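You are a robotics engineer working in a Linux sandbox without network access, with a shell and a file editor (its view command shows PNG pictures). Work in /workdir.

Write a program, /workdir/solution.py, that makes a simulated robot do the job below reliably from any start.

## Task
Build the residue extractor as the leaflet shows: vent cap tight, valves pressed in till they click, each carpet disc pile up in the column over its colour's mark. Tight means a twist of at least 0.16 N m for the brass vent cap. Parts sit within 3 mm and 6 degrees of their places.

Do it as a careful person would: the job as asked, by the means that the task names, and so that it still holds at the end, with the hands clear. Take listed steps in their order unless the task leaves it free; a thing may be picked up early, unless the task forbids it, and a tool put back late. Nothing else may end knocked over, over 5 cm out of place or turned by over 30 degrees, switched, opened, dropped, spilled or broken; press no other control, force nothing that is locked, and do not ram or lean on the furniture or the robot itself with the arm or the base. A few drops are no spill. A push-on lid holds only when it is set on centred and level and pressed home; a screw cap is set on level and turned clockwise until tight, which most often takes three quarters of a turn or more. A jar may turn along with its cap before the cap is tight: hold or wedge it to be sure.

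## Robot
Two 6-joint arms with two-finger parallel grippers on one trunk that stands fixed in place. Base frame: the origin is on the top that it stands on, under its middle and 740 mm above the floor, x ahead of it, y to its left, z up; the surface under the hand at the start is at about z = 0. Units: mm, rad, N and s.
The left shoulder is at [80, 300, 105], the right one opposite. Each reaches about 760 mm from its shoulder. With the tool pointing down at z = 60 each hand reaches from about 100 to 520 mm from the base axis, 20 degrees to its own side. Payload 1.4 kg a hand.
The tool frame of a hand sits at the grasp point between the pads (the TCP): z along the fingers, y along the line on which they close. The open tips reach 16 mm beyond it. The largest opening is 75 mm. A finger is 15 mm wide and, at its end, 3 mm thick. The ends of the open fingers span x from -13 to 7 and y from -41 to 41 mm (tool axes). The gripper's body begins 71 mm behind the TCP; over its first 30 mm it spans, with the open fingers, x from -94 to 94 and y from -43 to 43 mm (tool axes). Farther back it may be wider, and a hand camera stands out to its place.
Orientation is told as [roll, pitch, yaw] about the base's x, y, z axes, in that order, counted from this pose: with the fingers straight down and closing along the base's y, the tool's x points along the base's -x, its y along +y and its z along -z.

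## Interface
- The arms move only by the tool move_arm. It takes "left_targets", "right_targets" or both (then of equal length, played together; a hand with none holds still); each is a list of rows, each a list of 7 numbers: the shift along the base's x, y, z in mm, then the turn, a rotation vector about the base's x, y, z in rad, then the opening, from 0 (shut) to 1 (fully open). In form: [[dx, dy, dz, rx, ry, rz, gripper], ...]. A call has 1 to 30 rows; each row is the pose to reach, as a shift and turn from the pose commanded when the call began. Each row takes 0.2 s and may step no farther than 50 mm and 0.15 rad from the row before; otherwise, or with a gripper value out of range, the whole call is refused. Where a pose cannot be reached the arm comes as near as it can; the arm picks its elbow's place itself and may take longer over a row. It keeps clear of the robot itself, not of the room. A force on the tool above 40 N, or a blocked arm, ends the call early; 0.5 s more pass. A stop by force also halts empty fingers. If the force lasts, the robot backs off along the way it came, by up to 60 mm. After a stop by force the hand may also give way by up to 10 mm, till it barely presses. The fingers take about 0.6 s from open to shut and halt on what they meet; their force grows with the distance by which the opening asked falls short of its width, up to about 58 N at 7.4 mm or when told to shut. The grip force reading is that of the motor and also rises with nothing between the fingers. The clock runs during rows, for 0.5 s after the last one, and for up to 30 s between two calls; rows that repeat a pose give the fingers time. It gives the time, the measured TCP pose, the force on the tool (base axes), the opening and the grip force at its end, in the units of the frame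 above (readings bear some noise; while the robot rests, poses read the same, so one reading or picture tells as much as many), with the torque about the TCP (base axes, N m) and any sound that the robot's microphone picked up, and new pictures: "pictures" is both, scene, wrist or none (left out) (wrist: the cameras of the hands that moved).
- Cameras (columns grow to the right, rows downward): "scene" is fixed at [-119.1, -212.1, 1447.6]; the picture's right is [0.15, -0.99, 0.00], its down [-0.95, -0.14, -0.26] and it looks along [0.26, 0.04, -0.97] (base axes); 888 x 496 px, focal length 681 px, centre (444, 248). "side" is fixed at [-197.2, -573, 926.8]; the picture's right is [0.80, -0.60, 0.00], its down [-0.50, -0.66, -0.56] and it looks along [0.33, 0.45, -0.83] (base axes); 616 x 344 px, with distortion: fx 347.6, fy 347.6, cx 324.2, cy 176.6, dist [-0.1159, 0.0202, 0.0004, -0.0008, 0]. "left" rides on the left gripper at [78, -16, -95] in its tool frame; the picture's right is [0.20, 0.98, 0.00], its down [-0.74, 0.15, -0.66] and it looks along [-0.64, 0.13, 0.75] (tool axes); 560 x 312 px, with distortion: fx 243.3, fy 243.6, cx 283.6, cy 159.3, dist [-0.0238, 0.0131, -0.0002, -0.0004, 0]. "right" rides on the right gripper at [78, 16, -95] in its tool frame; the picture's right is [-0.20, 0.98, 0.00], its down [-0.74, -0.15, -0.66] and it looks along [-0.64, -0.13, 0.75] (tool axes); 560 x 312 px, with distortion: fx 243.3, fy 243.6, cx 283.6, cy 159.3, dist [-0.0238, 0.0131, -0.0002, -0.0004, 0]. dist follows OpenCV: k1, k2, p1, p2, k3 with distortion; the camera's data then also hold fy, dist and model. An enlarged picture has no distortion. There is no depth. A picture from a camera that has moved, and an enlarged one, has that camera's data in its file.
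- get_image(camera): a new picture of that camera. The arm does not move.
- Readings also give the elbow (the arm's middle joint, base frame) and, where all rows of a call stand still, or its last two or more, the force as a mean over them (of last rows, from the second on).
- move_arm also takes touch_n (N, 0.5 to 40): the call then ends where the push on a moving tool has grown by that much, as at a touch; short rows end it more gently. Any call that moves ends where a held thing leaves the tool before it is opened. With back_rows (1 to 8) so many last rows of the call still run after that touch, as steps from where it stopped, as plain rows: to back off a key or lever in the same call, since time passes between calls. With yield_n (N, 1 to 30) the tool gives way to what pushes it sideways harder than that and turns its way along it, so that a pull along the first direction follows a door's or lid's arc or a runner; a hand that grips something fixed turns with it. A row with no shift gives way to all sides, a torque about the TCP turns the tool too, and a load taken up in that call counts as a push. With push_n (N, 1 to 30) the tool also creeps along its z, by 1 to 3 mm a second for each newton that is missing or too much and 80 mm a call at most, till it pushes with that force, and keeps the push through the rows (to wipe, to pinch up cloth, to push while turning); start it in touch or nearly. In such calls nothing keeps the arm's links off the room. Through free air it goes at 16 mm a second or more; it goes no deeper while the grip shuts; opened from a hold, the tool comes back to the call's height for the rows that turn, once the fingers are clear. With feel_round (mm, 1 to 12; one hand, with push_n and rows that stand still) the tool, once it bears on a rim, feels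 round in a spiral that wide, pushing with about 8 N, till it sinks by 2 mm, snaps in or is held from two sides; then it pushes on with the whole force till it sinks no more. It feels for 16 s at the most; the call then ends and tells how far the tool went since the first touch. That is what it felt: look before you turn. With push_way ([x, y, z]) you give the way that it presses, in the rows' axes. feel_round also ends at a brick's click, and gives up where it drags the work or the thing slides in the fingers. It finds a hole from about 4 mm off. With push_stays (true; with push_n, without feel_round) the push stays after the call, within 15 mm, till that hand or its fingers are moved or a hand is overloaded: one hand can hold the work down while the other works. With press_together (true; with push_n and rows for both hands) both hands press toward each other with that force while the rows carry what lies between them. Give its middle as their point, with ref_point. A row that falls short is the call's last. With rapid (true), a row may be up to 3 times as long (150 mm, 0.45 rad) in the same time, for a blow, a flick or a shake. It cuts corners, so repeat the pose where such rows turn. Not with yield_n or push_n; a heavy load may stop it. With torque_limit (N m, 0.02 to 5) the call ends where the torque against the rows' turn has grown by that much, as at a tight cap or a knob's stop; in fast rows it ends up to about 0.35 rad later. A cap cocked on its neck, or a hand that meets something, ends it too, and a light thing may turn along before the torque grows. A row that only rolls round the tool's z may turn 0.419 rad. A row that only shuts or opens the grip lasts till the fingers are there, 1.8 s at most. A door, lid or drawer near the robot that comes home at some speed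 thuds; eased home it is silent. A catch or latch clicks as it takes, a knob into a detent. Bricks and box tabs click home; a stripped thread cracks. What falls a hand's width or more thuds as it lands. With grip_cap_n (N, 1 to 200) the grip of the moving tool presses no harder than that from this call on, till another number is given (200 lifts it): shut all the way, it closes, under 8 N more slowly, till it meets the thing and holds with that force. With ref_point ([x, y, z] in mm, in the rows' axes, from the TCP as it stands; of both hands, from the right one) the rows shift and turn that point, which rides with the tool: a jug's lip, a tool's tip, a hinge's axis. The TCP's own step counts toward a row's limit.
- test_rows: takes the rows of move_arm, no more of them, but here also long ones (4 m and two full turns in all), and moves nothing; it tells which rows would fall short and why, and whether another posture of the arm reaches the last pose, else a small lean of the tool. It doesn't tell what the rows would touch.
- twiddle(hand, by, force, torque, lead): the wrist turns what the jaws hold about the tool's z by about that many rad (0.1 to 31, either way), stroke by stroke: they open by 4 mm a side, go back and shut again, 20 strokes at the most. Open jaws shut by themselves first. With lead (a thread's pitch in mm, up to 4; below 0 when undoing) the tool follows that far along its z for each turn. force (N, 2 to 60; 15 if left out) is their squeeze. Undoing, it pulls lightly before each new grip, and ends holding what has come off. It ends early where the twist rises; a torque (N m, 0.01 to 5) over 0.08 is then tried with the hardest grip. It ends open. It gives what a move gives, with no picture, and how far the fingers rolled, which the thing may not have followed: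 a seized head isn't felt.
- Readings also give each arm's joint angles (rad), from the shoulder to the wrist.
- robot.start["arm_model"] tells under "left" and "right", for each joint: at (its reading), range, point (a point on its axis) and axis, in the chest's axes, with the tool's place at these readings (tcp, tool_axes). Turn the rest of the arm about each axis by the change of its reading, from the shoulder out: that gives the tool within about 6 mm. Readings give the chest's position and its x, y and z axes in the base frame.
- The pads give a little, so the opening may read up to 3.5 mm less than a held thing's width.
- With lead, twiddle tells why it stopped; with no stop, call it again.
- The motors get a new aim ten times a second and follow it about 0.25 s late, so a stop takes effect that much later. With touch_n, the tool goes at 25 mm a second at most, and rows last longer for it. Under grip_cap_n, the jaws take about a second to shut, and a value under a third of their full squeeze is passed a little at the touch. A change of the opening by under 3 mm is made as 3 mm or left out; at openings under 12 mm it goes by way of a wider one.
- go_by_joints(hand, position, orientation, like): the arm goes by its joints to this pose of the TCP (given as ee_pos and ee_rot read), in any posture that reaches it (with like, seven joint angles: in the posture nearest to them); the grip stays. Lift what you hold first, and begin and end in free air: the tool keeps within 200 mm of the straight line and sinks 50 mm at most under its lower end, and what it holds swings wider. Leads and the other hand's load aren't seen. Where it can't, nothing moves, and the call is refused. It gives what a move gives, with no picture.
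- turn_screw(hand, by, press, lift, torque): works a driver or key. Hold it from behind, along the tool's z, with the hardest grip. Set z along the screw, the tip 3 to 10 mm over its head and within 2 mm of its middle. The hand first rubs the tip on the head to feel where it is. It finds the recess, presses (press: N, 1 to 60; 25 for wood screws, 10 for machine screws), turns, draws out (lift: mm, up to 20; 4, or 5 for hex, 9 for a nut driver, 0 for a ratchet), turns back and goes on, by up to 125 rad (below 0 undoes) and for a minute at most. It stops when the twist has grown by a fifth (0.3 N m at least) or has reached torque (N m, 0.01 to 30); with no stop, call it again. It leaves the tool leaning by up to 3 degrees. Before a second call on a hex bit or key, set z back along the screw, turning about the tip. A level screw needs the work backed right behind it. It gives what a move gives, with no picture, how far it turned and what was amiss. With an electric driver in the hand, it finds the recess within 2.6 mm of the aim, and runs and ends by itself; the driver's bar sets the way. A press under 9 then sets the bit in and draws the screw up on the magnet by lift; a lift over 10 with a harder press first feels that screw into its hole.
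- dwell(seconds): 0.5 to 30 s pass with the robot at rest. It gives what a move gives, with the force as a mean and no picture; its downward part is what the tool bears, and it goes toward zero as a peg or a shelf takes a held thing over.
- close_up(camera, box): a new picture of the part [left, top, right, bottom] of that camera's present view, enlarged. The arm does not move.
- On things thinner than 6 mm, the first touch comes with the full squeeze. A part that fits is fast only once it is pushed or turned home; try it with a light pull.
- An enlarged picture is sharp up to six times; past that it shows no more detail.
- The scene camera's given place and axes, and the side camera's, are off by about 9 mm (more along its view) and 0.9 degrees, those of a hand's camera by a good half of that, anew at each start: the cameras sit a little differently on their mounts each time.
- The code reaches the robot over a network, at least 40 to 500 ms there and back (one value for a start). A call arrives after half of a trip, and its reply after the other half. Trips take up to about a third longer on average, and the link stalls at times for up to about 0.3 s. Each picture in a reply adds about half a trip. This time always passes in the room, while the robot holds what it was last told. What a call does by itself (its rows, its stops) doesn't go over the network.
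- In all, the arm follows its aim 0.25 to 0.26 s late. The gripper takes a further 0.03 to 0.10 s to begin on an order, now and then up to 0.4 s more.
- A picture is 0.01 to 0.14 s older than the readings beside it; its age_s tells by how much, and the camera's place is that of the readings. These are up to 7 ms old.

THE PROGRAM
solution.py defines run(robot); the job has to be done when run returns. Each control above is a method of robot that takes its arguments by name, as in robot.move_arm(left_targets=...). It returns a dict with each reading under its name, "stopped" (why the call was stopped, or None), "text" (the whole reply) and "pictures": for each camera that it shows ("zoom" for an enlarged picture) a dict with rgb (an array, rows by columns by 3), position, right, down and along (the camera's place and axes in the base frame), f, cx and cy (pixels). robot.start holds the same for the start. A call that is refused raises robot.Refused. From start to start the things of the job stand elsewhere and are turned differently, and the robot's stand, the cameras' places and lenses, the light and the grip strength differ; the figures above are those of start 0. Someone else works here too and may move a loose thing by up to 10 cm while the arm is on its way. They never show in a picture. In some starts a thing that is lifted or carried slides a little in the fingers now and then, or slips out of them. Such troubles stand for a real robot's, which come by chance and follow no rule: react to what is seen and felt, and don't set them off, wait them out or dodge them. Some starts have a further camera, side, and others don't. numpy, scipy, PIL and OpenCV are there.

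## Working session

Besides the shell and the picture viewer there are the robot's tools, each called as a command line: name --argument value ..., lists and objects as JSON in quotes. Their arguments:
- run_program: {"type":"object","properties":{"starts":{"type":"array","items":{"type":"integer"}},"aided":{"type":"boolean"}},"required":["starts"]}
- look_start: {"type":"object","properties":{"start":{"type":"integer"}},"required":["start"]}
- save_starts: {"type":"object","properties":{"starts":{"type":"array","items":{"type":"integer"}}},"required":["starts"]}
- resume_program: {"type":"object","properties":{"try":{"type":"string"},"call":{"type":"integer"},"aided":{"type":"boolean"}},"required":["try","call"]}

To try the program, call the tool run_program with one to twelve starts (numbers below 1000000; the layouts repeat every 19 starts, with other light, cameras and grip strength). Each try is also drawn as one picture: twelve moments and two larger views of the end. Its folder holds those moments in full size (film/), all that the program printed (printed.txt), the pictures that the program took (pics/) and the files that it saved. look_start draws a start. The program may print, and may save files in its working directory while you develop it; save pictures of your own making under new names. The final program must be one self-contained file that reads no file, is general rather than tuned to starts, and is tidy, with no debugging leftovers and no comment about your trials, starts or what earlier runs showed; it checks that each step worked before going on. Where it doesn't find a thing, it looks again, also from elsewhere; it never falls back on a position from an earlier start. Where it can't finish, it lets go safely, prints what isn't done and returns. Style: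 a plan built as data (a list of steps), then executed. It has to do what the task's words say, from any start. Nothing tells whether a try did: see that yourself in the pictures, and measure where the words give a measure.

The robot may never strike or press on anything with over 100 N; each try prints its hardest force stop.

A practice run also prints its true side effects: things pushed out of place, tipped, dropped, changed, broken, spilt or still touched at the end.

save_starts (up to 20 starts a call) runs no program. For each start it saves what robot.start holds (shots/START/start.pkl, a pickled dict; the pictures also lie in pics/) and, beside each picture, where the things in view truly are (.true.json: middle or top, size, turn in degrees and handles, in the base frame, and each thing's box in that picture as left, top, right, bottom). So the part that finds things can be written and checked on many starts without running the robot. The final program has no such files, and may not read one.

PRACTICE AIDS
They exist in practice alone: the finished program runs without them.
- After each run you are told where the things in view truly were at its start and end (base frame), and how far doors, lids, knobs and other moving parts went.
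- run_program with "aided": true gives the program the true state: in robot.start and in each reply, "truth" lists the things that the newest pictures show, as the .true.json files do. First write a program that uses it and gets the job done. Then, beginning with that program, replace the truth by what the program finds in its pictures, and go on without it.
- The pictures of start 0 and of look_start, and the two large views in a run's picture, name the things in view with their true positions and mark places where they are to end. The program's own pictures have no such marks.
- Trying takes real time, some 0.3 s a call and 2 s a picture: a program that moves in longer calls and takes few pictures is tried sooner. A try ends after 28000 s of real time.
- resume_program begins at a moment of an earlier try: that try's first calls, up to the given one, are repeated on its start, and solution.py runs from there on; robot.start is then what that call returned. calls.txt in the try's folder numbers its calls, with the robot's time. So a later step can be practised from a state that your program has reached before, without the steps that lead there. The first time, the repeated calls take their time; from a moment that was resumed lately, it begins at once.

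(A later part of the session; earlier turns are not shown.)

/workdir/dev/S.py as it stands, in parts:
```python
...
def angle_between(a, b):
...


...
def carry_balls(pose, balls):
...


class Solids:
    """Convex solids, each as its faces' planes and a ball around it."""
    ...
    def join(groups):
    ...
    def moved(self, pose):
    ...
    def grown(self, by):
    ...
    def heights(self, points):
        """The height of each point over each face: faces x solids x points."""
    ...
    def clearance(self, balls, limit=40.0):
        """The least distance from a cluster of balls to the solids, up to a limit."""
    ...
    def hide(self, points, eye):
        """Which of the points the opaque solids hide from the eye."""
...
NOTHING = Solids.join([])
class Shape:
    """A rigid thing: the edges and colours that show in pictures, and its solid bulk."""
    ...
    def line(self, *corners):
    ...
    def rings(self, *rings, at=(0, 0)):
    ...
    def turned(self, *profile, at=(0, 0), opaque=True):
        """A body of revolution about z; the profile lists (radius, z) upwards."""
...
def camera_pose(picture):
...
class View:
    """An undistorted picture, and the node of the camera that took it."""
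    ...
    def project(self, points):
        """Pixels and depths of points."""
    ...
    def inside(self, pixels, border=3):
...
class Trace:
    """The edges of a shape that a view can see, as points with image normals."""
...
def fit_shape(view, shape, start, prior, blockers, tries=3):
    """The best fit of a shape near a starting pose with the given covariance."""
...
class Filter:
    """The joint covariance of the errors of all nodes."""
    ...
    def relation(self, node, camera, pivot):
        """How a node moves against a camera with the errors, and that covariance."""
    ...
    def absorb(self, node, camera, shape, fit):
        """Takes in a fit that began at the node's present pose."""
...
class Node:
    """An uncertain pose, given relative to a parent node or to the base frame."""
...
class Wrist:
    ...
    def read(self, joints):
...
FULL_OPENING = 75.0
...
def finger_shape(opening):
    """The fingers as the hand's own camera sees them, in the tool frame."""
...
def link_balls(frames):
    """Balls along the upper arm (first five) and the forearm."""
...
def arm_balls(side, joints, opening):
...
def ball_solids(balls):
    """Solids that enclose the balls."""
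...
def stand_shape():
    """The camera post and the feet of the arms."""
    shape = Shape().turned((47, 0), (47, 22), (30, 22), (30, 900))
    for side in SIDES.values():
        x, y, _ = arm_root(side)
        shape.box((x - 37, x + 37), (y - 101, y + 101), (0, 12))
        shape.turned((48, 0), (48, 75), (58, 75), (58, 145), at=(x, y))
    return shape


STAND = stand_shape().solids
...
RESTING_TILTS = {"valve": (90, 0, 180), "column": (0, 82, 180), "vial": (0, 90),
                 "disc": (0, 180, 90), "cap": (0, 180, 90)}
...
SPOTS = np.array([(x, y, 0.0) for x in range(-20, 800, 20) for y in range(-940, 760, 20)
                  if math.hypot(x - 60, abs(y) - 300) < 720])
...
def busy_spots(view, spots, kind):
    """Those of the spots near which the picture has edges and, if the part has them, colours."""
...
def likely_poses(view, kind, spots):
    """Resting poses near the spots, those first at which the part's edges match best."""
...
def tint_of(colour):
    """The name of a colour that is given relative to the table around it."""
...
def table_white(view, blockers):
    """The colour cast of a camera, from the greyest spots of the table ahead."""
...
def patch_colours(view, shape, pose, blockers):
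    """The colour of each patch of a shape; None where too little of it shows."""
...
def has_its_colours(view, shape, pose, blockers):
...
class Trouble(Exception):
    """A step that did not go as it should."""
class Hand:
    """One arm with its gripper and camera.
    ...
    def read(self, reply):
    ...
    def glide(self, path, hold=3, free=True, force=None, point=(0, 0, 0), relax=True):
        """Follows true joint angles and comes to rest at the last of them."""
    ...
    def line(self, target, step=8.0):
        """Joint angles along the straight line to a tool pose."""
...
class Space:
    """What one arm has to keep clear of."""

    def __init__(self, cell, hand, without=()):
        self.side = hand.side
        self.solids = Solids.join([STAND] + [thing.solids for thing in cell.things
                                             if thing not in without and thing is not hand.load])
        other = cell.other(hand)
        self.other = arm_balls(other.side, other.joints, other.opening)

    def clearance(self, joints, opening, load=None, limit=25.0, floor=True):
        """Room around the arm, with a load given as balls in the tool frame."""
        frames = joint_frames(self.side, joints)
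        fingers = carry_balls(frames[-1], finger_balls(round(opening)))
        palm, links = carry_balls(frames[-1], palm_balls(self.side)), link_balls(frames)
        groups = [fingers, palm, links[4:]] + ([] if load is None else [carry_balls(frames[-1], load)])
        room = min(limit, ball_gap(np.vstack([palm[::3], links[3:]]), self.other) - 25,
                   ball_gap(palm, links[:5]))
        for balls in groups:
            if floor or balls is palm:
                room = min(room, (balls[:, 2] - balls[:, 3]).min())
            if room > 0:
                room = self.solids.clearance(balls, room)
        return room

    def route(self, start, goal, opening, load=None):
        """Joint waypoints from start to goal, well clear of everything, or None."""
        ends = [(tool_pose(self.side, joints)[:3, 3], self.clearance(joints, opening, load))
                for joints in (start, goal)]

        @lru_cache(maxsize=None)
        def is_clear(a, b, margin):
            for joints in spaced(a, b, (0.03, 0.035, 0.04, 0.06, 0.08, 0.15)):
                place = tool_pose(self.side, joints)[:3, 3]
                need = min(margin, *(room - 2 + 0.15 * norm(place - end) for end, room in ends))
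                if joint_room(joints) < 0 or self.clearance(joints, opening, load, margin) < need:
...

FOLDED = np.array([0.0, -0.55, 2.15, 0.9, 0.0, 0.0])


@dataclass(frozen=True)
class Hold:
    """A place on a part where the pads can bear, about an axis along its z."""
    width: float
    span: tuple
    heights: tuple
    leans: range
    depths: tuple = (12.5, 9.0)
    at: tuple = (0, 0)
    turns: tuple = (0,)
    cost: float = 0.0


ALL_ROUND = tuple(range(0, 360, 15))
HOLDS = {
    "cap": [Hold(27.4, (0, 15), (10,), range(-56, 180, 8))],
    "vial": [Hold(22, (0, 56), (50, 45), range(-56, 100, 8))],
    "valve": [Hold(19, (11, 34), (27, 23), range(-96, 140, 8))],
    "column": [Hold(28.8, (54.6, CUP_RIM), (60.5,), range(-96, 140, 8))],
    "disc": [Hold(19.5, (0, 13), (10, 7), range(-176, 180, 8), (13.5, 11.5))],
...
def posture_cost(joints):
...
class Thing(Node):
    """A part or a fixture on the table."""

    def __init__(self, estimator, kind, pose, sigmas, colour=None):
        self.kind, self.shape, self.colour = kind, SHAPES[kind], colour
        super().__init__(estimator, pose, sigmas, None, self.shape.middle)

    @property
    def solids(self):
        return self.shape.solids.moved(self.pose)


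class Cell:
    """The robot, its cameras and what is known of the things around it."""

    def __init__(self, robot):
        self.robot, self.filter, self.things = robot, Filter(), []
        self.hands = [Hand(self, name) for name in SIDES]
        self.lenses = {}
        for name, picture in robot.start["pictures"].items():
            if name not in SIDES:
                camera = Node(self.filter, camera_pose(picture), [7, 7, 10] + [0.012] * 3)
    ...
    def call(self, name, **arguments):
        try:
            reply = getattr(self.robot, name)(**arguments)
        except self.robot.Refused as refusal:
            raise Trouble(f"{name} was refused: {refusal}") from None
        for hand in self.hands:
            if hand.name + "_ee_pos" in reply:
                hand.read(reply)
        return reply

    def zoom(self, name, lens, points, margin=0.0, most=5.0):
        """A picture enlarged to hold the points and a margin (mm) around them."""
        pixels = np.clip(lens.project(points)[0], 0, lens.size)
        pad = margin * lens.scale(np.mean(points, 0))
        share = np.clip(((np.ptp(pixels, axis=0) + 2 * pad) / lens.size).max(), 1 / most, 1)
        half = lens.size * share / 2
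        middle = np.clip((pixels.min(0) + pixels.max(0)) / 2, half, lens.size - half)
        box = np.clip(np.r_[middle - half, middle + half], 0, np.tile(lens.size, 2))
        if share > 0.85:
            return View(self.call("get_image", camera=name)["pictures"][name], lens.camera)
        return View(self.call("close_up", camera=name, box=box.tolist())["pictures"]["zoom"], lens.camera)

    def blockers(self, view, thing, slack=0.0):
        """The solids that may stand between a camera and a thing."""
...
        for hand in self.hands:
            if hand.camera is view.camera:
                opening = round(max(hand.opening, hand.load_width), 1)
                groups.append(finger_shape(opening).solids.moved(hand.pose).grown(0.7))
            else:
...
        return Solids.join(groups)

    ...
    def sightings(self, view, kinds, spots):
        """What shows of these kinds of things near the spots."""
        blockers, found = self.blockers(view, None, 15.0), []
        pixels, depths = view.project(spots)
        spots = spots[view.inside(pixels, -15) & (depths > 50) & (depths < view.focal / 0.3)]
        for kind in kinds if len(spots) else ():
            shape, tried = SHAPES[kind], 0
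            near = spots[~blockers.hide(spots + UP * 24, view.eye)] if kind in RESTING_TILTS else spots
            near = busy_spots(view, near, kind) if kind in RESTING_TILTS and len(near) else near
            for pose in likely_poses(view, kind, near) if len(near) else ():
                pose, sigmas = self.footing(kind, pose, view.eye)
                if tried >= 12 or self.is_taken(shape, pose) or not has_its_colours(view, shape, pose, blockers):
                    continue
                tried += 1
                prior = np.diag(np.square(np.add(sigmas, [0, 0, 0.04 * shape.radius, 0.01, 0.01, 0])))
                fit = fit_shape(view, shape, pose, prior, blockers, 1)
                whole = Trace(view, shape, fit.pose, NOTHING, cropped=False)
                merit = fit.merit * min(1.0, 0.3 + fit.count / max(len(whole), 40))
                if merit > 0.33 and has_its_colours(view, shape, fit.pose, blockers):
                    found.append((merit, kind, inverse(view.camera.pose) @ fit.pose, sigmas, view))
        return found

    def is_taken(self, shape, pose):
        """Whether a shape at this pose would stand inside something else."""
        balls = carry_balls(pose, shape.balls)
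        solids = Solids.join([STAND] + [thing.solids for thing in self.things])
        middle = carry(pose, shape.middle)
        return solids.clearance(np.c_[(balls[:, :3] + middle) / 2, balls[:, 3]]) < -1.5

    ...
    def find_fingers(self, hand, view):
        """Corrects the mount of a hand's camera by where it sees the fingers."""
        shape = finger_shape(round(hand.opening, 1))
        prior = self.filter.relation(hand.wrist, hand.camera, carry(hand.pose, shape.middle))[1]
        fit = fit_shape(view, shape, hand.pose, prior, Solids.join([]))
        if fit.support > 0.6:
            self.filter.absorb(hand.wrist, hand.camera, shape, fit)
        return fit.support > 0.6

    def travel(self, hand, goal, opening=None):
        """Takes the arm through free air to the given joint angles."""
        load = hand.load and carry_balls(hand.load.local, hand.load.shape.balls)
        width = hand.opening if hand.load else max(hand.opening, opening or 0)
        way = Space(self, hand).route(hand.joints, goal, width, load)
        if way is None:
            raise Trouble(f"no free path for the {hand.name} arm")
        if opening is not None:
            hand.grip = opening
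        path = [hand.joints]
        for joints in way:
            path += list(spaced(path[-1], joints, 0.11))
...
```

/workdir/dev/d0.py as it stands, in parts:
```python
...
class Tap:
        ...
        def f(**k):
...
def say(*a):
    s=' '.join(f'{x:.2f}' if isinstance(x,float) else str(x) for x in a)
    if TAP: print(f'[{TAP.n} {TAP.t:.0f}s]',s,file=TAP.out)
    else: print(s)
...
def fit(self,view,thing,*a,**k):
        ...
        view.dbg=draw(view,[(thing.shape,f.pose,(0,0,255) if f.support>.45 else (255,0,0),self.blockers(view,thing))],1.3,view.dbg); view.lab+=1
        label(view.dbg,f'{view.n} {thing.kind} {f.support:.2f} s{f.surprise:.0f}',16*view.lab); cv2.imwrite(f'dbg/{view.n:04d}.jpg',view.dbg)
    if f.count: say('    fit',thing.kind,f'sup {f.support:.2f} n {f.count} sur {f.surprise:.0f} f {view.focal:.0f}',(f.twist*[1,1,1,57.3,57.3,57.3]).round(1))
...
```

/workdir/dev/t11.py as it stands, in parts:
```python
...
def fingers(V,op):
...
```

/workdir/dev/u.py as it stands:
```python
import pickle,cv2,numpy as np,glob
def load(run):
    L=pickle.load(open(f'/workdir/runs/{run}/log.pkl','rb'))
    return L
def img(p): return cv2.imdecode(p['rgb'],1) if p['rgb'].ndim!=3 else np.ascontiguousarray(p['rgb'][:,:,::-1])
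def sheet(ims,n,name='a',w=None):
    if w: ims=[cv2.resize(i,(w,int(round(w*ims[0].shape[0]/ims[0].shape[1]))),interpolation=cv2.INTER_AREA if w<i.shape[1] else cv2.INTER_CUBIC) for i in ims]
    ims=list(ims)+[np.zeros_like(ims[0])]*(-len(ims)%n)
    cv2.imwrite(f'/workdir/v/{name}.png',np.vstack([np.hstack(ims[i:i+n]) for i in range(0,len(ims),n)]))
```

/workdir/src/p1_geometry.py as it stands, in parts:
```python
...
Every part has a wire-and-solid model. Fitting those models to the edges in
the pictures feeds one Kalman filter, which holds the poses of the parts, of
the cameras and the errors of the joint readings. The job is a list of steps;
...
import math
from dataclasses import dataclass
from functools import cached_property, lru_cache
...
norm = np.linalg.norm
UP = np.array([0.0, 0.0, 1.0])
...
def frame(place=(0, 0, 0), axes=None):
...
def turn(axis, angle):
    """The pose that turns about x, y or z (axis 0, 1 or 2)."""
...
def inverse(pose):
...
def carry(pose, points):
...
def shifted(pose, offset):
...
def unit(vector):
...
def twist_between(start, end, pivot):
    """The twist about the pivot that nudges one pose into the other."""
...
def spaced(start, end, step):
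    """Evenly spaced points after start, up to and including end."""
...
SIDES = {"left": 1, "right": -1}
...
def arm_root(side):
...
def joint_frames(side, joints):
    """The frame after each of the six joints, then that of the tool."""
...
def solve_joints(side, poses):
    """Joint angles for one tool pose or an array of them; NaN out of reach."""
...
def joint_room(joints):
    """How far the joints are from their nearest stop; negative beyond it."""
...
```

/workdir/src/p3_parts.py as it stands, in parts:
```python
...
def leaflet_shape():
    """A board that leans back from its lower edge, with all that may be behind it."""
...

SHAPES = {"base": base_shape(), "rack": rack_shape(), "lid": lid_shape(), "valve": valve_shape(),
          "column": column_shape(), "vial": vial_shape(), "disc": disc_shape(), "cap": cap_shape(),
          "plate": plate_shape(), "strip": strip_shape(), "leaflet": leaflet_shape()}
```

View /workdir/v/a.png

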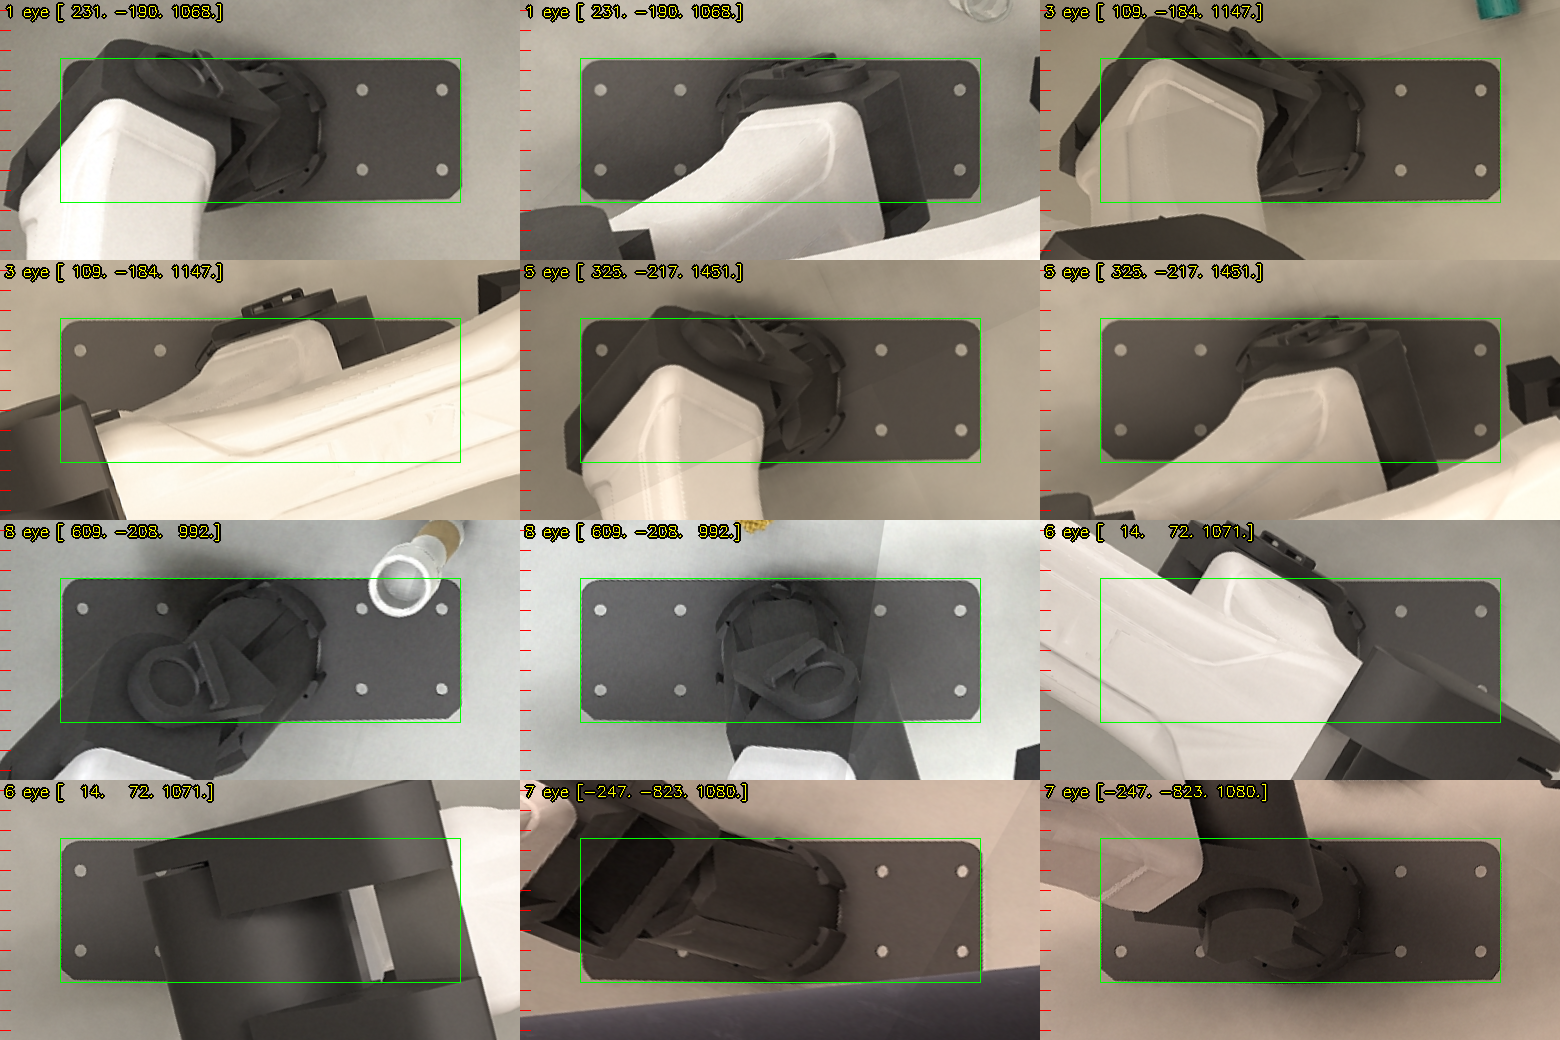

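```bash
cd /workdir; cat > dev/build.py <<'E'
import glob,sys
def source(): return '\n\n'.join(open(f).read() for f in sorted(glob.glob('/workdir/src/p*.py'),key=lambda f:int(f.split('/p')[-1].split('_')[0])))
if __name__=='__main__':
    open('/workdir/dev/S.py','w').write(source())
    if len(sys.argv)>1: open('/workdir/solution.py','w').write(source())
E
python - <<'E'
s=open('src/p3_parts.py').read()
s=s.replace('''SHAPES = {"base"''','''def foot_shape():
    shape = Shape().box((-35, 35), (-100, 100), (0, 2)).line((35, -92, 1), (35, 92, 1))
    for sign in (-1, 1):
        shape.line((-28, 100 * sign, 1), (27, 100 * sign, 1))
    for at in itertools.product((-20, 20), (-90, -50, 50, 90)):
        shape.rings((2.8, 2), at=at)
    return shape


SHAPES = {"base"''').replace('''"leaflet": leaflet_shape()}''','''"leaflet": leaflet_shape(),
          "foot": foot_shape()}''')
open('src/p3_parts.py','w').write(s)
s=open('src/p5_body.py').read()
s=s.replace('''"""The camera post and the feet of the arms."""''','''"""The camera post and the turrets of the arms."""''')
s=s.replace('''        shape.box((x - 37, x + 37), (y - 101, y + 101), (0, 12))
        shape.turned((48, 0), (48, 75), (58, 75), (58, 145), at=(x, y))''','''        shape.turned((38, 0), (38, 50), (58, 60), (58, 145), at=(x, y))''')
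open('src/p5_body.py','w').write(s)
E
cat > src/p9_cell.py <<'E'
# -------------------------------------------------------------- the work cell

LEAST_MERIT = {"vial": 0.33, "base": 0.36, "plate": 0.36}


class Thing(Node):
    """A part or a fixture on the table."""

    def __init__(self, estimator, kind, pose, sigmas):
        self.kind, self.shape = kind, SHAPES[kind]
        self.confirmed, self.fitted, self.pile = False, False, None
        super().__init__(estimator, pose, sigmas, None, self.shape.middle)

    @property
    def solids(self):
        return self.shape.solids.moved(self.pose)

    @property
    def points(self):
        return carry(self.pose, self.shape.balls[:, :3])

    @property
    def small(self):
        return self.kind in RESTING_TILTS


class Cell:
    """The robot, its cameras and what is known of the things around it."""

    def __init__(self, robot):
        self.robot, self.filter, self.sounds = robot, Filter(), ""
        self.things = [Thing(self.filter, "foot", frame(arm_root(side) * [1, 1, 0]), [0.6] * 3 + [0.003] * 3)
                       for side in SIDES.values()]
        self.hands = [Hand(self, name) for name in SIDES]
        self.lenses = {hand.name: hand.lens for hand in self.hands}
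        self.fixed = [name for name in ("scene", "side") if name in robot.start["pictures"]]
        for name in self.fixed:
            picture = robot.start["pictures"][name]
            self.lenses[name] = View(picture, Node(self.filter, camera_pose(picture), [7, 7, 10] + [0.012] * 3))
        for lens in self.lenses.values():
            lens.camera.white = table_white(lens, self.blockers(lens))

    def other(self, hand):
        return self.hands[1 - self.hands.index(hand)]

    def all_of(self, *kinds):
        return [thing for thing in self.things if thing.kind in kinds]

    def call(self, name, **arguments):
        try:
            reply = getattr(self.robot, name)(**arguments)
        except self.robot.Refused as refusal:
            raise Trouble(f"{name} was refused: {refusal}") from None
        self.sounds += "".join(line for line in reply["text"].splitlines() if line.startswith("heard"))
        for hand in self.hands:
            if hand.name + "_ee_pos" in reply:
                hand.read(reply)
        return reply

    def picture(self, name, box=None):
        if box is None:
            return View(self.call("get_image", camera=name)["pictures"][name], self.lenses[name].camera)
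        reply = self.call("close_up", camera=name, box=[float(edge) for edge in box])
        return View(reply["pictures"]["zoom"], self.lenses[name].camera)

    def zoom(self, name, points, margin=0.0):
        """A picture enlarged to hold the points and a margin (mm) around them."""
        lens = self.lenses[name]
        pixels = np.clip(lens.project(points)[0], 0, lens.size)
        pad = margin * lens.scale(np.mean(points, 0))
        share = np.clip(((np.ptp(pixels, axis=0) + 2 * pad) / lens.size).max(), 0.18, 1)
        half = lens.size * share / 2
        middle = np.clip((pixels.min(0) + pixels.max(0)) / 2, half, lens.size - half)
        box = np.clip(np.r_[middle - half, middle + half], 0, np.tile(lens.size, 2))
        return self.picture(name, box if share < 0.85 else None)

    def blockers(self, view, thing=None, slack=0.0):
        """The solids that may stand between a camera and a thing."""
        groups = [STAND.grown(slack / 2)] + [other.solids.grown(0.3) for other in self.things if other is not thing]
        for hand in self.hands:
            if hand.camera is view.camera:
                opening = round(max(hand.opening, hand.load_width), 1)
                groups.append(finger_shape(opening).solids.moved(hand.pose).grown(0.7))
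                groups.append(ball_solids(link_balls(joint_frames(hand.side, hand.joints))[:8]))
            else:
                groups.append(ball_solids(arm_balls(hand.side, hand.joints, hand.opening)).grown(slack))
        return Solids.join(groups)

    def share_in_sight(self, view, thing):
        """How much of a thing's outline a view has in sight."""
        whole = Trace(view, thing.shape, thing.pose, NOTHING, 2.0, 100, cropped=False)
        seen = view.inside(whole.pixels) & ~self.blockers(view, thing).hide(whole.points, view.eye)
        return seen.sum() / max(len(whole), 20)

    def fit(self, view, thing):
        prior = self.filter.relation(thing, view.camera, thing.centre)[1]
        return fit_shape(view, thing.shape, thing.pose, prior, self.blockers(view, thing))

    def observe(self, view, thing):
        """Fits a thing in a view. A convincing fit goes into the filter, and its merit is returned."""
        fit = self.fit(view, thing)
        if fit.merit < LEAST_MERIT.get(thing.kind, 0.4) or fit.count < 25 or fit.surprise > 45:
            return 0.0
        self.filter.absorb(thing, view.camera, thing.shape, fit)
        return fit.merit

    def take_bearings(self, view):
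        """Fits the large things in a view, the clearest first; that corrects the camera."""
        shares = {thing: self.share_in_sight(view, thing) for thing in self.things if not thing.small}
        order = sorted(shares, key=lambda thing: (thing.kind in ("foot", "strip", "leaflet"), -shares[thing]))
        return [thing for thing in order if shares[thing] > 0.4 and self.observe(view, thing)]

    def find_fingers(self, hand, view):
        """Corrects the mount of a hand's camera by where it sees the fingers."""
        shape = finger_shape(round(hand.opening, 1))
        prior = self.filter.relation(hand.wrist, hand.camera, carry(hand.pose, shape.middle))[1]
        fit = fit_shape(view, shape, hand.pose, prior, NOTHING)
        if fit.support > 0.6:
            self.filter.absorb(hand.wrist, hand.camera, shape, fit)

    def travel(self, hand, goal, opening=None, ceiling=0.0):
        """Takes the arm through free air to the given joint angles."""
        load = hand.load and carry_balls(hand.load.local, hand.load.shape.balls)
        width = hand.opening if hand.load else max(hand.opening, opening or 0)
        way = Space(self, hand, ceiling=ceiling).route(hand.joints, goal, width, load)
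        if way is None:
            raise Trouble(f"no free path for the {hand.name} arm")
        if opening is not None:
            hand.grip = opening
        path = [hand.joints]
        for joints in way:
            path += list(spaced(path[-1], joints, 0.11))
            path.insert(-1, joints + 0.25 * (path[-2] - joints))
        hand.glide(path[1:] or [goal])

    def park(self, hand, swivel=PARKED):
        goal = np.r_[hand.side * swivel, FOLDED[1:]]
        if np.abs(hand.joints - goal).max() > 0.1:
            self.travel(hand, goal, ceiling=PARTS_HEIGHT)

    def face(self, hand, point, preference=None, ceiling=PARTS_HEIGHT):
        """Takes a hand to where its camera has a clear look at a point. Tells whether it could."""
        space, blockers = Space(self, hand, ceiling=ceiling), self.blockers(hand.lens)
        joints, eyes, costs = vantages(hand, point)
        costs = costs + (preference(joints, eyes) if preference else 0)
        tried = 0
        for index in np.argsort(costs)[:150]:
            target = point + unit(eyes[index] - point) * 35
            if (tried < 3 and costs[index] < math.inf and not space.solids.hide(target[None], eyes[index])[0]
                    and space.clearance(joints[index], FULL_OPENING) > 20):
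                tried += 1
                if space.route(hand.joints, joints[index], FULL_OPENING):
                    self.travel(hand, joints[index], FULL_OPENING, ceiling)
                    return True
        return False
E
python - <<'E'
s=open('/workdir/src/p8_planner.py').read()
s=s.replace('''    def __init__(self, cell, hand, without=()):
        self.side = hand.side
''','''    def __init__(self, cell, hand, without=(), ceiling=0.0):
        self.side, self.ground = hand.side, ceiling
''')
s=s.replace("room = min(room, (balls[:, 2] - balls[:, 3]).min())","room = min(room, (balls[:, 2] - balls[:, 3]).min() - self.ground)")
s=s.replace('''        ends = [(tool_pose''','''        if joint_room(goal) < 0:
            return None
        ends = [(tool_pose''')
s=s.replace('''FOLDED = np.array([0.0, -0.55, 2.15, 0.9, 0.0, 0.0])
''','''FOLDED = np.array([0.0, -0.55, 2.15, 0.9, 0.0, 0.0])
PARKED, PARTS_HEIGHT = 0.6, 75.0


def vantages(hand, point):
    """Joint angles from which a hand's camera sees a point past the fingers, its places, and costs."""
    mount = inverse(hand.camera.local)
    cameras = np.array([
        frame(point) @ turn(2, bearing) @ turn(1, math.radians(dip)) @ turn(0, roll) @ frame((-distance, 0, 0))
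        @ frame(axes=[[0, 0, 1], [-1, 0, 0], [0, -1, 0]]) @ turn(0, -0.22)
        for bearing in np.arange(0, 6.28, 0.35) for dip in (25, 40, 55, 70, 85)
        for roll in (-1.2, -0.6, 0, 0.6, 1.2) for distance in (250, 320, 400, 500)])
    joints, eyes = solve_joints(hand.side, cameras @ mount), cameras[:, :3, 3]
    costs = posture_cost(joints) + 0.15 * np.abs(joints - hand.joints).max(1) + norm(eyes - point, axis=1) / 400
    costs[(cameras @ mount)[:, 2, 3] < PARTS_HEIGHT + 40] = math.inf
    return joints, eyes, np.nan_to_num(costs, nan=math.inf, posinf=math.inf)
''')
open('/workdir/src/p8_planner.py','w').write(s)
E
sed -i 's/        space, blockers = Space(self, hand, ceiling=ceiling), self.blockers(hand.lens)/        space = Space(self, hand, ceiling=ceiling)/' src/p9_cell.py
cat > src/p10_scout.py <<'E'
# ----------------------------------------------------------- finding the things

STOCK = {"base": 1, "leaflet": 1, "rack": 1, "lid": 1, "plate": 1, "strip": 1,
         "cap": 1, "valve": 4, "column": 4, "disc": 4, "vial": 4}
SURE_MERIT = 0.48


@dataclass
class Sighting:
    """A resting pose with its sigmas, and the fit that began there (seen: in the camera's frame)."""
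    merit: float
    kind: str
    start: np.ndarray
    sigmas: list
    camera: Node
    seen: np.ndarray
    fit: Fit

    @property
    def pose(self):
        return self.camera.pose @ self.seen


class Scout:
    """Searches the table, first with the fixed cameras and then with those of the hands."""

    def __init__(self, cell):
        self.cell, self.leads, self.looks = cell, [], np.zeros(len(SPOTS))

    def missing(self):
        return [kind for kind, count in STOCK.items() if len(self.cell.all_of(kind)) < count]

    def is_taken(self, shape, pose):
        """Whether a shape at this pose would stand inside something else."""
        balls = carry_balls(pose, shape.balls)
        balls[:, :3] = (balls[:, :3] + carry(pose, shape.middle)) / 2
        return Solids.join([STAND] + [thing.solids for thing in self.cell.things]).clearance(balls) < -1.5

    def footing(self, kind, pose, eye):
        """A resting pose, raised onto any flat thing that lies under it, and its sigmas."""
        shape = SHAPES[kind]
        if kind not in RESTING_TILTS:
            return pose, [5, 5, 0.15, 0.002, 0.002, 0.05]
        centre = carry(pose, shape.middle)
        flats = Solids.join([thing.solids for thing in self.cell.all_of("plate", "strip", "foot")])
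        probe = np.array([[*centre[:2], 1.0, 0]])
        if flats.clearance(probe + [0, 0, 3, 0]) < 0:
            pose = shifted(pose, (eye - centre) * 7.5 / (eye - centre)[2])
        if flats.clearance(probe) < (14 if abs(pose[2, 2]) > 0.9 else shape.radius):
            return pose, [4, 4, 3.5, 0.22, 0.22, 0.15]
        return pose, [4, 4, 0.25, 0.015, 0.015, 0.1]

    def sightings(self, view, kinds, spots):
        """What shows of these kinds of things near the spots."""
        blockers, found = self.cell.blockers(view, None, 10.0), []
        pixels, depths = view.project(spots + UP * 15)
        spots = spots[view.inside(pixels, -10) & (depths > 50) & (depths < view.focal / 0.3)]
        clear = spots[~blockers.hide(spots + UP * 24, view.eye)]
        for kind in kinds:
            shape, tried = SHAPES[kind], 0
            near = busy_spots(view, clear, kind) if kind in RESTING_TILTS and len(clear) else spots
            for pose in likely_poses(view, kind, near) if len(near) and len(clear) else ():
                pose, sigmas = self.footing(kind, pose, view.eye)
                if tried >= 12 or self.is_taken(shape, pose) or not has_its_colours(view, shape, pose, blockers):
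                    continue
                tried += 1
                prior = np.diag(np.square(np.add(sigmas, [0, 0, 0.04 * shape.radius, 0.01, 0.01, 0])))
                fit = fit_shape(view, shape, pose, prior, blockers, 1)
                whole = Trace(view, shape, fit.pose, NOTHING, cropped=False)
                merit = fit.merit * min(1.0, 0.3 + fit.count / max(len(whole), 40))
                if merit > 0.33 and has_its_colours(view, shape, fit.pose, blockers):
                    seen = inverse(view.camera.pose) @ fit.pose
                    found.append(Sighting(merit, kind, pose, sigmas, view.camera, seen, fit))
        return found

    def adopt(self, sightings, least=SURE_MERIT):
        """Takes the best sightings for what is missing, and keeps the weaker ones as leads."""
        for sighting in sorted(sightings, key=lambda s: (s.kind in ("strip", "vial"), -s.merit)):
            kind, shape = sighting.kind, SHAPES[sighting.kind]
            if kind not in self.missing() or self.is_taken(shape, sighting.pose):
                continue
            if sighting.merit < least:
                self.leads.append((sighting.merit, kind, carry(sighting.pose, shape.middle)))
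                continue
            thing = Thing(self.cell.filter, kind, sighting.start, [30, 30, *sighting.sigmas[2:]])
            fit = replace(sighting.fit, twist=twist_between(thing.pose, sighting.pose, thing.centre))
            self.cell.filter.absorb(thing, sighting.camera, shape, fit)
            self.cell.things.append(thing)

    def sweep(self, name, wanted=True):
        """Searches the wanted spots that a camera has in sight, tile by tile."""
        cell, view = self.cell, self.cell.picture(name)
        cell.take_bearings(view)
        self.adopt(self.sightings(view, [kind for kind in self.missing() if kind not in RESTING_TILTS], SPOTS), 0.42)
        kinds, found = [kind for kind in self.missing() if kind in RESTING_TILTS], []
        pixels, depths = view.project(SPOTS + UP * 20)
        todo = np.flatnonzero(wanted & view.inside(pixels, 8) & (depths > 60) & (depths < view.focal / 0.3))
        todo = todo[~cell.blockers(view, None, 20.0).hide(SPOTS[todo] + UP * 24, view.eye)]
        while kinds and len(todo):
            first = todo[np.argmin(pixels[todo] @ [0.3, 1])]
            scale = view.focal / depths[first]
            tile = view.size / np.clip(1.5 / scale, 1, 5)
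            margin = min(36 * scale, tile[1] / 4)
            band = todo[np.abs(pixels[todo, 1] - pixels[first, 1] - tile[1] / 2 + margin) <= tile[1] / 2 - margin + 1]
            corner = np.array([max(pixels[band, 0].min(), pixels[first, 0] - tile[0] + 2 * margin), pixels[first, 1]])
            corner = np.clip(corner - margin, 0, view.size - tile)
            inner = (np.clip(np.abs(pixels[todo] - corner - tile / 2) - tile / 2 + margin - 1, 0, None) == 0)
            inner |= np.abs(pixels[todo] - view.size / 2) > view.size / 2 - margin
            done = (inner & (np.abs(pixels[todo] - corner - tile / 2) < tile / 2)).all(1) | (todo == first)
            found += self.sightings(cell.picture(name, np.r_[corner, corner + tile]), kinds, SPOTS[todo[done]])
            self.looks[todo[done]] += 1
            todo = todo[~done]
        self.adopt(found)

    def confirm(self, name, thing):
        """Checks a small part in an enlarged picture; a part that isn't there is forgotten."""
        cell = self.cell
        view = cell.zoom(name, thing.points, 14)
        if cell.observe(view, thing) < 0.45 or not has_its_colours(view, thing.shape, thing.pose,
                                                                  cell.blockers(view, thing)):
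            cell.things.remove(thing)
            self.examine(name, thing.centre)
        else:
            thing.confirmed = True
            self.note_pile(view, thing)

    def examine(self, name, point):
        """Takes a close look at one place for any small part that is missing."""
        cell, kinds = self.cell, [kind for kind in self.missing() if kind in RESTING_TILTS]
        known = len(cell.things)
        view = cell.zoom(name, np.array([point * [1, 1, 0], point * [1, 1, 0] + UP * 50]), 32)
        self.adopt(self.sightings(view, kinds, SPOTS[norm(SPOTS[:, :2] - point[:2], axis=1) < 35]), 0.38)
        for thing in cell.things[known:]:
            thing.confirmed = True
            self.note_pile(view, thing)
        self.leads = [lead for lead in self.leads if norm(lead[2][:2] - point[:2]) > 25]

    def note_pile(self, view, thing):
        if thing.kind == "disc":
            top, flank, _ = patch_colours(view, thing.shape, thing.pose, self.cell.blockers(view, thing))
            thing.pile = next((pile for pile in (top, thing.pile, flank) if pile is not None), None)

    def inspect(self, hand):
        """Checks whatever is still in doubt and lies in good sight of a hand's camera."""
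        cell, view = self.cell, self.cell.picture(hand.name)
        cell.find_fingers(hand, view)
        for thing in cell.take_bearings(view):
            thing.confirmed = True
        for thing in sorted(cell.things, key=lambda thing: norm(thing.centre - view.eye)):
            if norm(thing.centre - view.eye) < 520 and not thing.confirmed and cell.share_in_sight(view, thing) > 0.85:
                if thing.small:
                    self.confirm(hand.name, thing)
                elif thing.kind != "foot" and not cell.observe(cell.zoom(hand.name, thing.points, 20), thing):
                    cell.things.remove(thing)

    def visit(self, point):
        """Brings the nearer hand that can see a point to it, and returns that hand."""
        for hand in sorted(self.cell.hands, key=lambda hand: norm(arm_root(hand.side) - point)):
            self.cell.park(self.cell.other(hand))
            if self.cell.face(hand, point):
                self.inspect(hand)
                return hand
        return None

    def survey(self):
        cell = self.cell
        for swivels in ((0.9, 1.3), (-0.3, -0.25)):
            if self.missing():
                for hand, swivel in zip(cell.hands, swivels):
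                    cell.park(hand, swivel)
                self.sweep("scene", self.looks == 0)
        for hand, swivel in itertools.product(cell.hands, (0, -0.7, 0.6)):
            if {"base", "leaflet"} & set(self.missing()):
                cell.park(cell.other(hand))
                cell.travel(hand, np.array([hand.side * swivel, -0.35, 1.55, 1.45, 0, 0]), ceiling=PARTS_HEIGHT)
                self.sweep(hand.name, False)
        if not cell.all_of("base"):
            raise Trouble("the extractor's base was not found")
        for hand in cell.hands:
            cell.park(cell.other(hand))
            for roll in (0.0, -0.9, 0.9):
                if cell.face(hand, cell.all_of("base")[0].centre, lambda joints, eyes: np.abs(joints[:, 5] - roll)):
                    self.inspect(hand)
            cell.find_fingers(hand, cell.zoom(hand.name, carry(hand.pose, [[0, 45, 15], [0, -45, 15], [0, 0, -20]])))
        self.complete()

    def complete(self, visits=14):
        """Goes on looking till every thing is found and confirmed."""
        cell, visited = self.cell, []
        for _ in range(visits):
            doubts = [thing.centre for thing in cell.things if not thing.confirmed and thing.kind in HOLDS]
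            leads = [point for _, kind, point in sorted(self.leads, key=lambda lead: -lead[0]) if kind in self.missing()]
            points = [point for point in doubts + leads[:1] if all(norm(point - past) > 30 for past in visited)]
            if not points and not set(self.missing()) & set(HOLDS):
                return
            point = points[0] if points else self.least_searched()
            visited.append(point)
            hand = self.visit(point)
            if hand and set(self.missing()) & set(HOLDS):
                for _, kind, lead in self.leads:
                    if kind in self.missing() and norm(lead - point) < 100:
                        self.examine(hand.name, lead)
                self.sweep(hand.name, norm(SPOTS - point, axis=1) < 260)
            self.leads = [lead for lead in self.leads if norm(lead[2] - point) > 30]
            self.looks[norm(SPOTS - point, axis=1) < 100] += 1

    def least_searched(self):
        """The place among the known things around which the least has been searched."""
        known = np.array([thing.centre for thing in self.cell.things if thing.kind in HOLDS])
        apart = norm(SPOTS[:, None, :2] - known[:, :2], axis=2).min(1)
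        free = Solids.join([STAND] + [thing.solids for thing in self.cell.things if thing.kind in ("base", "leaflet")])
        worth = 0.15 ** self.looks * np.exp(-(apart / 170) ** 2) * (free.heights(SPOTS + UP * 5).max(0).min(0) > 5)
        near = norm(SPOTS[::3, None] - SPOTS, axis=2) < 70
        return SPOTS[::3][np.argmax(worth[::3] * (near @ worth))] + UP * 15
E
sed -i 's/^from dataclasses import dataclass/from dataclasses import dataclass, replace/' src/p1_geometry.py
cd dev; python build.py; python -c "import S"
```

```text
(no output)
```

```bash
cd /workdir; df -h . | tail -1; ls runs/015_start3 runs/015_start3/pics | head -30; cat runs/015_start3/pics/$(ls runs/015_start3/pics | grep json | sed -n 8p); head -5 runs/015_start3/calls.txt; du -sh runs
```

```text
/dev/vda        252G  3.5G   78G   5% /
runs/015_start3:
calls.txt
dbg
film
film.png
log.pkl
out.txt
pics
printed.txt
solution.py

runs/015_start3/pics:
000_left.json
000_left.png
000_right.json
000_right.png
000_scene.json
000_scene.png
000_side.json
000_side.png
007_zoom.json
007_zoom.png
008_zoom.json
008_zoom.png
009_zoom.json
009_zoom.png
010_zoom.json
010_zoom.png
011_zoom.json
011_zoom.png
{"position": [104.2, -182.9, 1124.6], "right": [0.2454, -0.9694, 0.0], "down": [-0.9521, -0.241, -0.1881], "along": [0.1823, 0.0462, -0.9822], "f": 1829.8, "cx": 302.1, "cy": 655.8, "age_s": 0.058}1 0.9 s go_by_joints
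2 6.3 s move_arm
3 7.3 s go_by_joints
4 13.3 s move_arm
5 13.5 s close_up
1.6G	runs
```

```bash
cd /workdir; python - <<'E'
s=open('src/p9_cell.py').read()
s=s.replace('''        self.kind, self.shape = kind, SHAPES[kind]
        self.confirmed, self.fitted, self.pile = False, False, None
        super().__init__(estimator, pose, sigmas, None, self.shape.middle)
''','''        self.kind, self.confirmed, self.fitted, self.pile = kind, False, False, None
        super().__init__(estimator, pose, sigmas, None, self.shape.middle)

    @property
    def shape(self):
        return SHAPES[self.kind]
''')
open('src/p9_cell.py','w').write(s)
E
cat > dev/d1.py <<'E'
import pickle,cv2,numpy as np,glob,time,json,os,traceback,functools
import S
from S import *
from u import sheet
cv2.setNumThreads(1)
np.set_printoptions(suppress=True,linewidth=200,precision=2)
TAP=None
def fmt(x):
    if isinstance(x,(float,np.floating)): return f'{x:.2f}'
    if isinstance(x,S.Thing): return f'{x.kind}@{x.centre.round().astype(int).tolist()}'.replace(' ','')
    if isinstance(x,S.Hand): return x.name
    if isinstance(x,np.ndarray): return str(x.round(2)) if x.size<=7 else (f'T{x[:3,3].round(1)}z{x[:3,2].round(2)}' if x.shape==(4,4) else f'<{x.shape}>')
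    if isinstance(x,(list,tuple)): return '['+' '.join(map(fmt,x[:8]))+']'
    if isinstance(x,(str,int,bool,type(None),np.bool_,np.integer)): return str(x)
    return '<'+type(x).__name__+'>'
def say(*a):
    s=' '.join(map(fmt,a))
    if TAP: print(f'[{TAP.n} {TAP.t:.0f}s]',s,file=TAP.out)
    else: print(s)
S.say=say
def draw(v,items,scale=1,im=None):
    if im is None: im=cv2.resize(np.ascontiguousarray(v.image[:,:,::-1]),None,fx=scale,fy=scale,interpolation=cv2.INTER_CUBIC)
    for it in items:
        sh,T=it[:2]; col=it[2] if len(it)>2 else (0,0,255); bl=it[3] if len(it)>3 else NOTHING
        for p in Trace(v,sh,T,bl,4/scale**.5,2000).pixels: cv2.circle(im,tuple(np.round(((p+.5)*scale-.5)*16).astype(int)),7,col,-1,cv2.LINE_AA,4)
    return im
def label(im,s,y=16,col=(0,255,255)):
    cv2.putText(im,s,(4,y),0,.5,(0,0,0),3); cv2.putText(im,s,(4,y),0,.5,col,1); return im
def truthpose(t):
    n=t['name'].split()[-1]; c=np.array(t['centre']); R=turn(2,np.radians(t['yaw']))
    if n=='valve' or t['tilt']: R=R@turn(1,np.radians(t['tilt']))
    return n,frame(c)@R@frame([0,0,-t['size'][2]/2])
def truth_of(layout): return json.load(open(f'/workdir/shots/{layout%19}/pics/000_scene.true.json'))['things']
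class Tap:
    def __init__(s,robot):
        global TAP; TAP=s; s.r=robot; s.start=robot.start; s.Refused=robot.Refused; s.n=0; s.t=0; s.log=[]; s.truth=robot.start.get('truth')
        for d in ('dbg','snap'): os.makedirs(d,exist_ok=True)
        s.out=open('out.txt','w',buffering=1); s.t0=time.time()
    def __getattr__(s,m):
        def f(**k):
            r=getattr(s.r,m)(**k); s.n+=1; s.t=r.get('time_s',s.t); s.last=r; s.log.append((m,k,{a:b for a,b in r.items() if a!='pictures'}))
            if r.get('truth'): s.truth=r['truth']
            ex=[l for l in r['text'].split('\n') if not l.startswith(('left','right','time_s','chest'))] if m not in('close_up','get_image') else []
            if r['stopped'] or ex: say('  !',m,r['stopped'],ex)
            return r
        return f
    def dump(s): say('cpu',time.process_time(),'wall',time.time()-s.t0); pickle.dump(s.log,open('log.pkl','wb'))
S.View.__getstate__=lambda s:{k:v for k,v in s.__dict__.items() if k not in('image','smooth','levels','dbg')}
S.Cell.__getstate__=lambda s:{k:v for k,v in s.__dict__.items() if k!='robot'}
_pic=S.Cell.picture
def picture(self,name,box=None):
    v=_pic(self,name,box)
    if TAP: pickle.dump((self,name),open(f'snap/{TAP.n:04d}.pkl','wb')); v.n=TAP.n; v.name=name
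    return v
S.Cell.picture=picture
def rundir(run): return glob.glob(f'/workdir/runs/{run}*')[0]
def snap(run,n):
    d=rundir(run); c,name=pickle.load(open(f'{d}/snap/{n:04d}.pkl','rb')); f=glob.glob(f'{d}/pics/{n:03d}_*.png')[0]
    p=json.load(open(f[:-3]+'json')); p['rgb']=cv2.imread(f)[:,:,::-1]; v=View(p,c.lenses[name].camera); v.name=name; return c,v
def overlay(view,shape,pose,blockers,text,good):
    if not TAP or not hasattr(view,'n'): return
    if not hasattr(view,'dbg'): view.dbg=None; view.lab=0
    view.dbg=draw(view,[(shape,pose,(0,0,255) if good else (255,0,0),blockers)],728/view.size[0],view.dbg); view.lab+=1
    label(view.dbg,f'{view.n} {text}',16*view.lab); cv2.imwrite(f'dbg/{view.n:04d}.jpg',view.dbg)
_fit=S.Cell.fit
def fit(self,view,thing,*a,**k):
    f=_fit(self,view,thing,*a,**k)
    if f.count:
        overlay(view,thing.shape,f.pose,self.blockers(view,thing),f'{thing.kind} {f.merit:.2f} s{f.surprise:.0f}',f.merit>.4)
        say('      fit',getattr(view,'name',''),thing.kind,f'm {f.merit:.2f} w {f.weakest:.2f} n {f.count} sur {f.surprise:.0f} f {view.focal:.0f}',(f.twist*[1,1,1,57.3,57.3,57.3]).round(1))
    return f
S.Cell.fit=fit
def traced(cls,*names,indent='  ',result=False):
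    for name in names:
        def wrap(fn,name=name):
            @functools.wraps(fn)
            def g(self,*a,**k):
                if not result: say(indent+name,*a,*k.values())
                r=fn(self,*a,**k)
                if result: say(indent+name,*a,'->',r)
                return r
            return g
        setattr(cls,name,wrap(getattr(cls,name)))
_s=S.Scout.sightings
def sightings(self,view,kinds,spots):
    f=_s(self,view,kinds,spots)
    for x in sorted(f,key=lambda x:-x.merit)[:8]: overlay(view,SHAPES[x.kind],x.pose,NOTHING,f'{x.kind}? {x.merit:.2f}',x.merit>.48)
    if f: say('    sightings',*[f'{x.kind}{x.merit:.2f}@{carry(x.pose,SHAPES[x.kind].middle)[:2].round().astype(int).tolist()}'.replace(' ','') for x in sorted(f,key=lambda x:-x.merit)[:6]])
    return f
S.Scout.sightings=sightings
traced(S.Scout,'sweep','confirm','examine','inspect','visit'); traced(S.Cell,'face',result=True)
def compare(c,layout):
    for tt in truth_of(layout):
        k,p=truthpose(tt); t=min(c.all_of(k),key=lambda t:norm(t.centre-tt['centre']),default=None)
        if t is None: say('  MISSING',tt['name'],tt['centre']); continue
        e=t.centre-tt['centre']; a=np.degrees(angle_between(t.pose[:3,2],p[:3,2]))
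        say('  BAD' if norm(e)>4 or a>8 else '  ok ',tt['name'],tt['centre'],tt['tilt'],'err',e.round(1),a,'conf',t.confirmed,tint_of(t.pile) if t.pile is not None else '')
def start_number(): return int(os.getcwd().split('start')[-1].split('_')[0])
E
cat > solution.py <<'E'
import sys; sys.path.insert(0,'/workdir/dev')
from d1 import *
def run(robot):
    tap=Tap(robot); c=Cell(tap); s=Scout(c)
    try: s.survey()
    except Exception: say(traceback.format_exc())
    finally:
        say('missing',s.missing(),'unconfirmed',[t for t in c.things if not t.confirmed]); compare(c,start_number()); pickle.dump(s,open('scout.pkl','wb')); tap.dump()
E
cd dev; python build.py; python - <<'E'
from d1 import *
import pickle
st=pickle.load(open('/workdir/shots/3/start.pkl','rb'))
class F: start=st
c=Cell(F); h=c.hands[0]; t0=time.time(); j,e,k=vantages(h,np.array([290,-120,45.])); print(time.time()-t0,np.isfinite(k).sum(),len(k)); i=np.argsort(k)[:5]; print(j[i],e[i],k[i])
h.wrist.read(j[i[0]]); print(h.lens.project(np.array([290,-120,45.])))
for p in ([90,0,15],[60,-450,15],[570,300,10],[130,-200,10],[760,-200,10]):
  for h in c.hands: j,e,k=vantages(h,np.array(p,float)); print(p,h.name,np.isfinite(k).sum(),k.min().round(2),j[k.argmin()])
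print(len(SPOTS))
E
```

```text
0.03230118751525879 89 1800
[[-0.58  0.43  1.56  0.94  0.88 -0.88]
 [-0.67  0.63  1.08  1.35  0.69 -0.97]
 [-0.61  0.59  1.24  1.24  0.8  -1.2 ]
 [-0.71  0.28  1.62  0.87  0.6  -1.45]
 [-0.66  0.07  2.06  0.39  0.71 -1.44]] [[263.26  20.88 249.79]
 [274.05 -36.   279.92]
 [303.82 -35.62 279.92]
 [246.21 -46.56 279.92]
 [216.57   3.17 249.79]] [1.   1.05 1.05 1.06 1.09]
(array([282.96, 102.89]), array(243.6))
[90, 0, 15] left 79 0.84 [-0.92  0.07  1.88  1.26  0.57 -1.14]
[90, 0, 15] right 79 0.89 [ 0.82  0.06  1.98  1.21 -0.69  0.68]
[60, -450, 15] left 23 1.19 [-1.39  0.81  0.93  0.6   0.45 -1.79]
[60, -450, 15] right 0 inf [-2.28  1.01  1.41  2.06 -0.38 -1.16]
[570, 300, 10] left 83 0.98 [ 0.34  0.43  1.54  0.8   0.61 -1.43]
[570, 300, 10] right 19 1.31 [ 0.69  0.74  1.39 -0.05 -0.47  1.77]
[130, -200, 10] left 81 0.88 [-1.06  0.72  1.07  1.24  0.69 -1.02]
[130, -200, 10] right 0 inf [-2.94  0.56  2.44  1.49  0.27 -1.31]
[760, -200, 10] left 12 1.3 [-0.53  1.01  0.92  0.12  0.29 -1.88]
[760, -200, 10] right 26 1.3 [-0.07  0.64  1.23  0.5  -0.51  1.72]
3156
```

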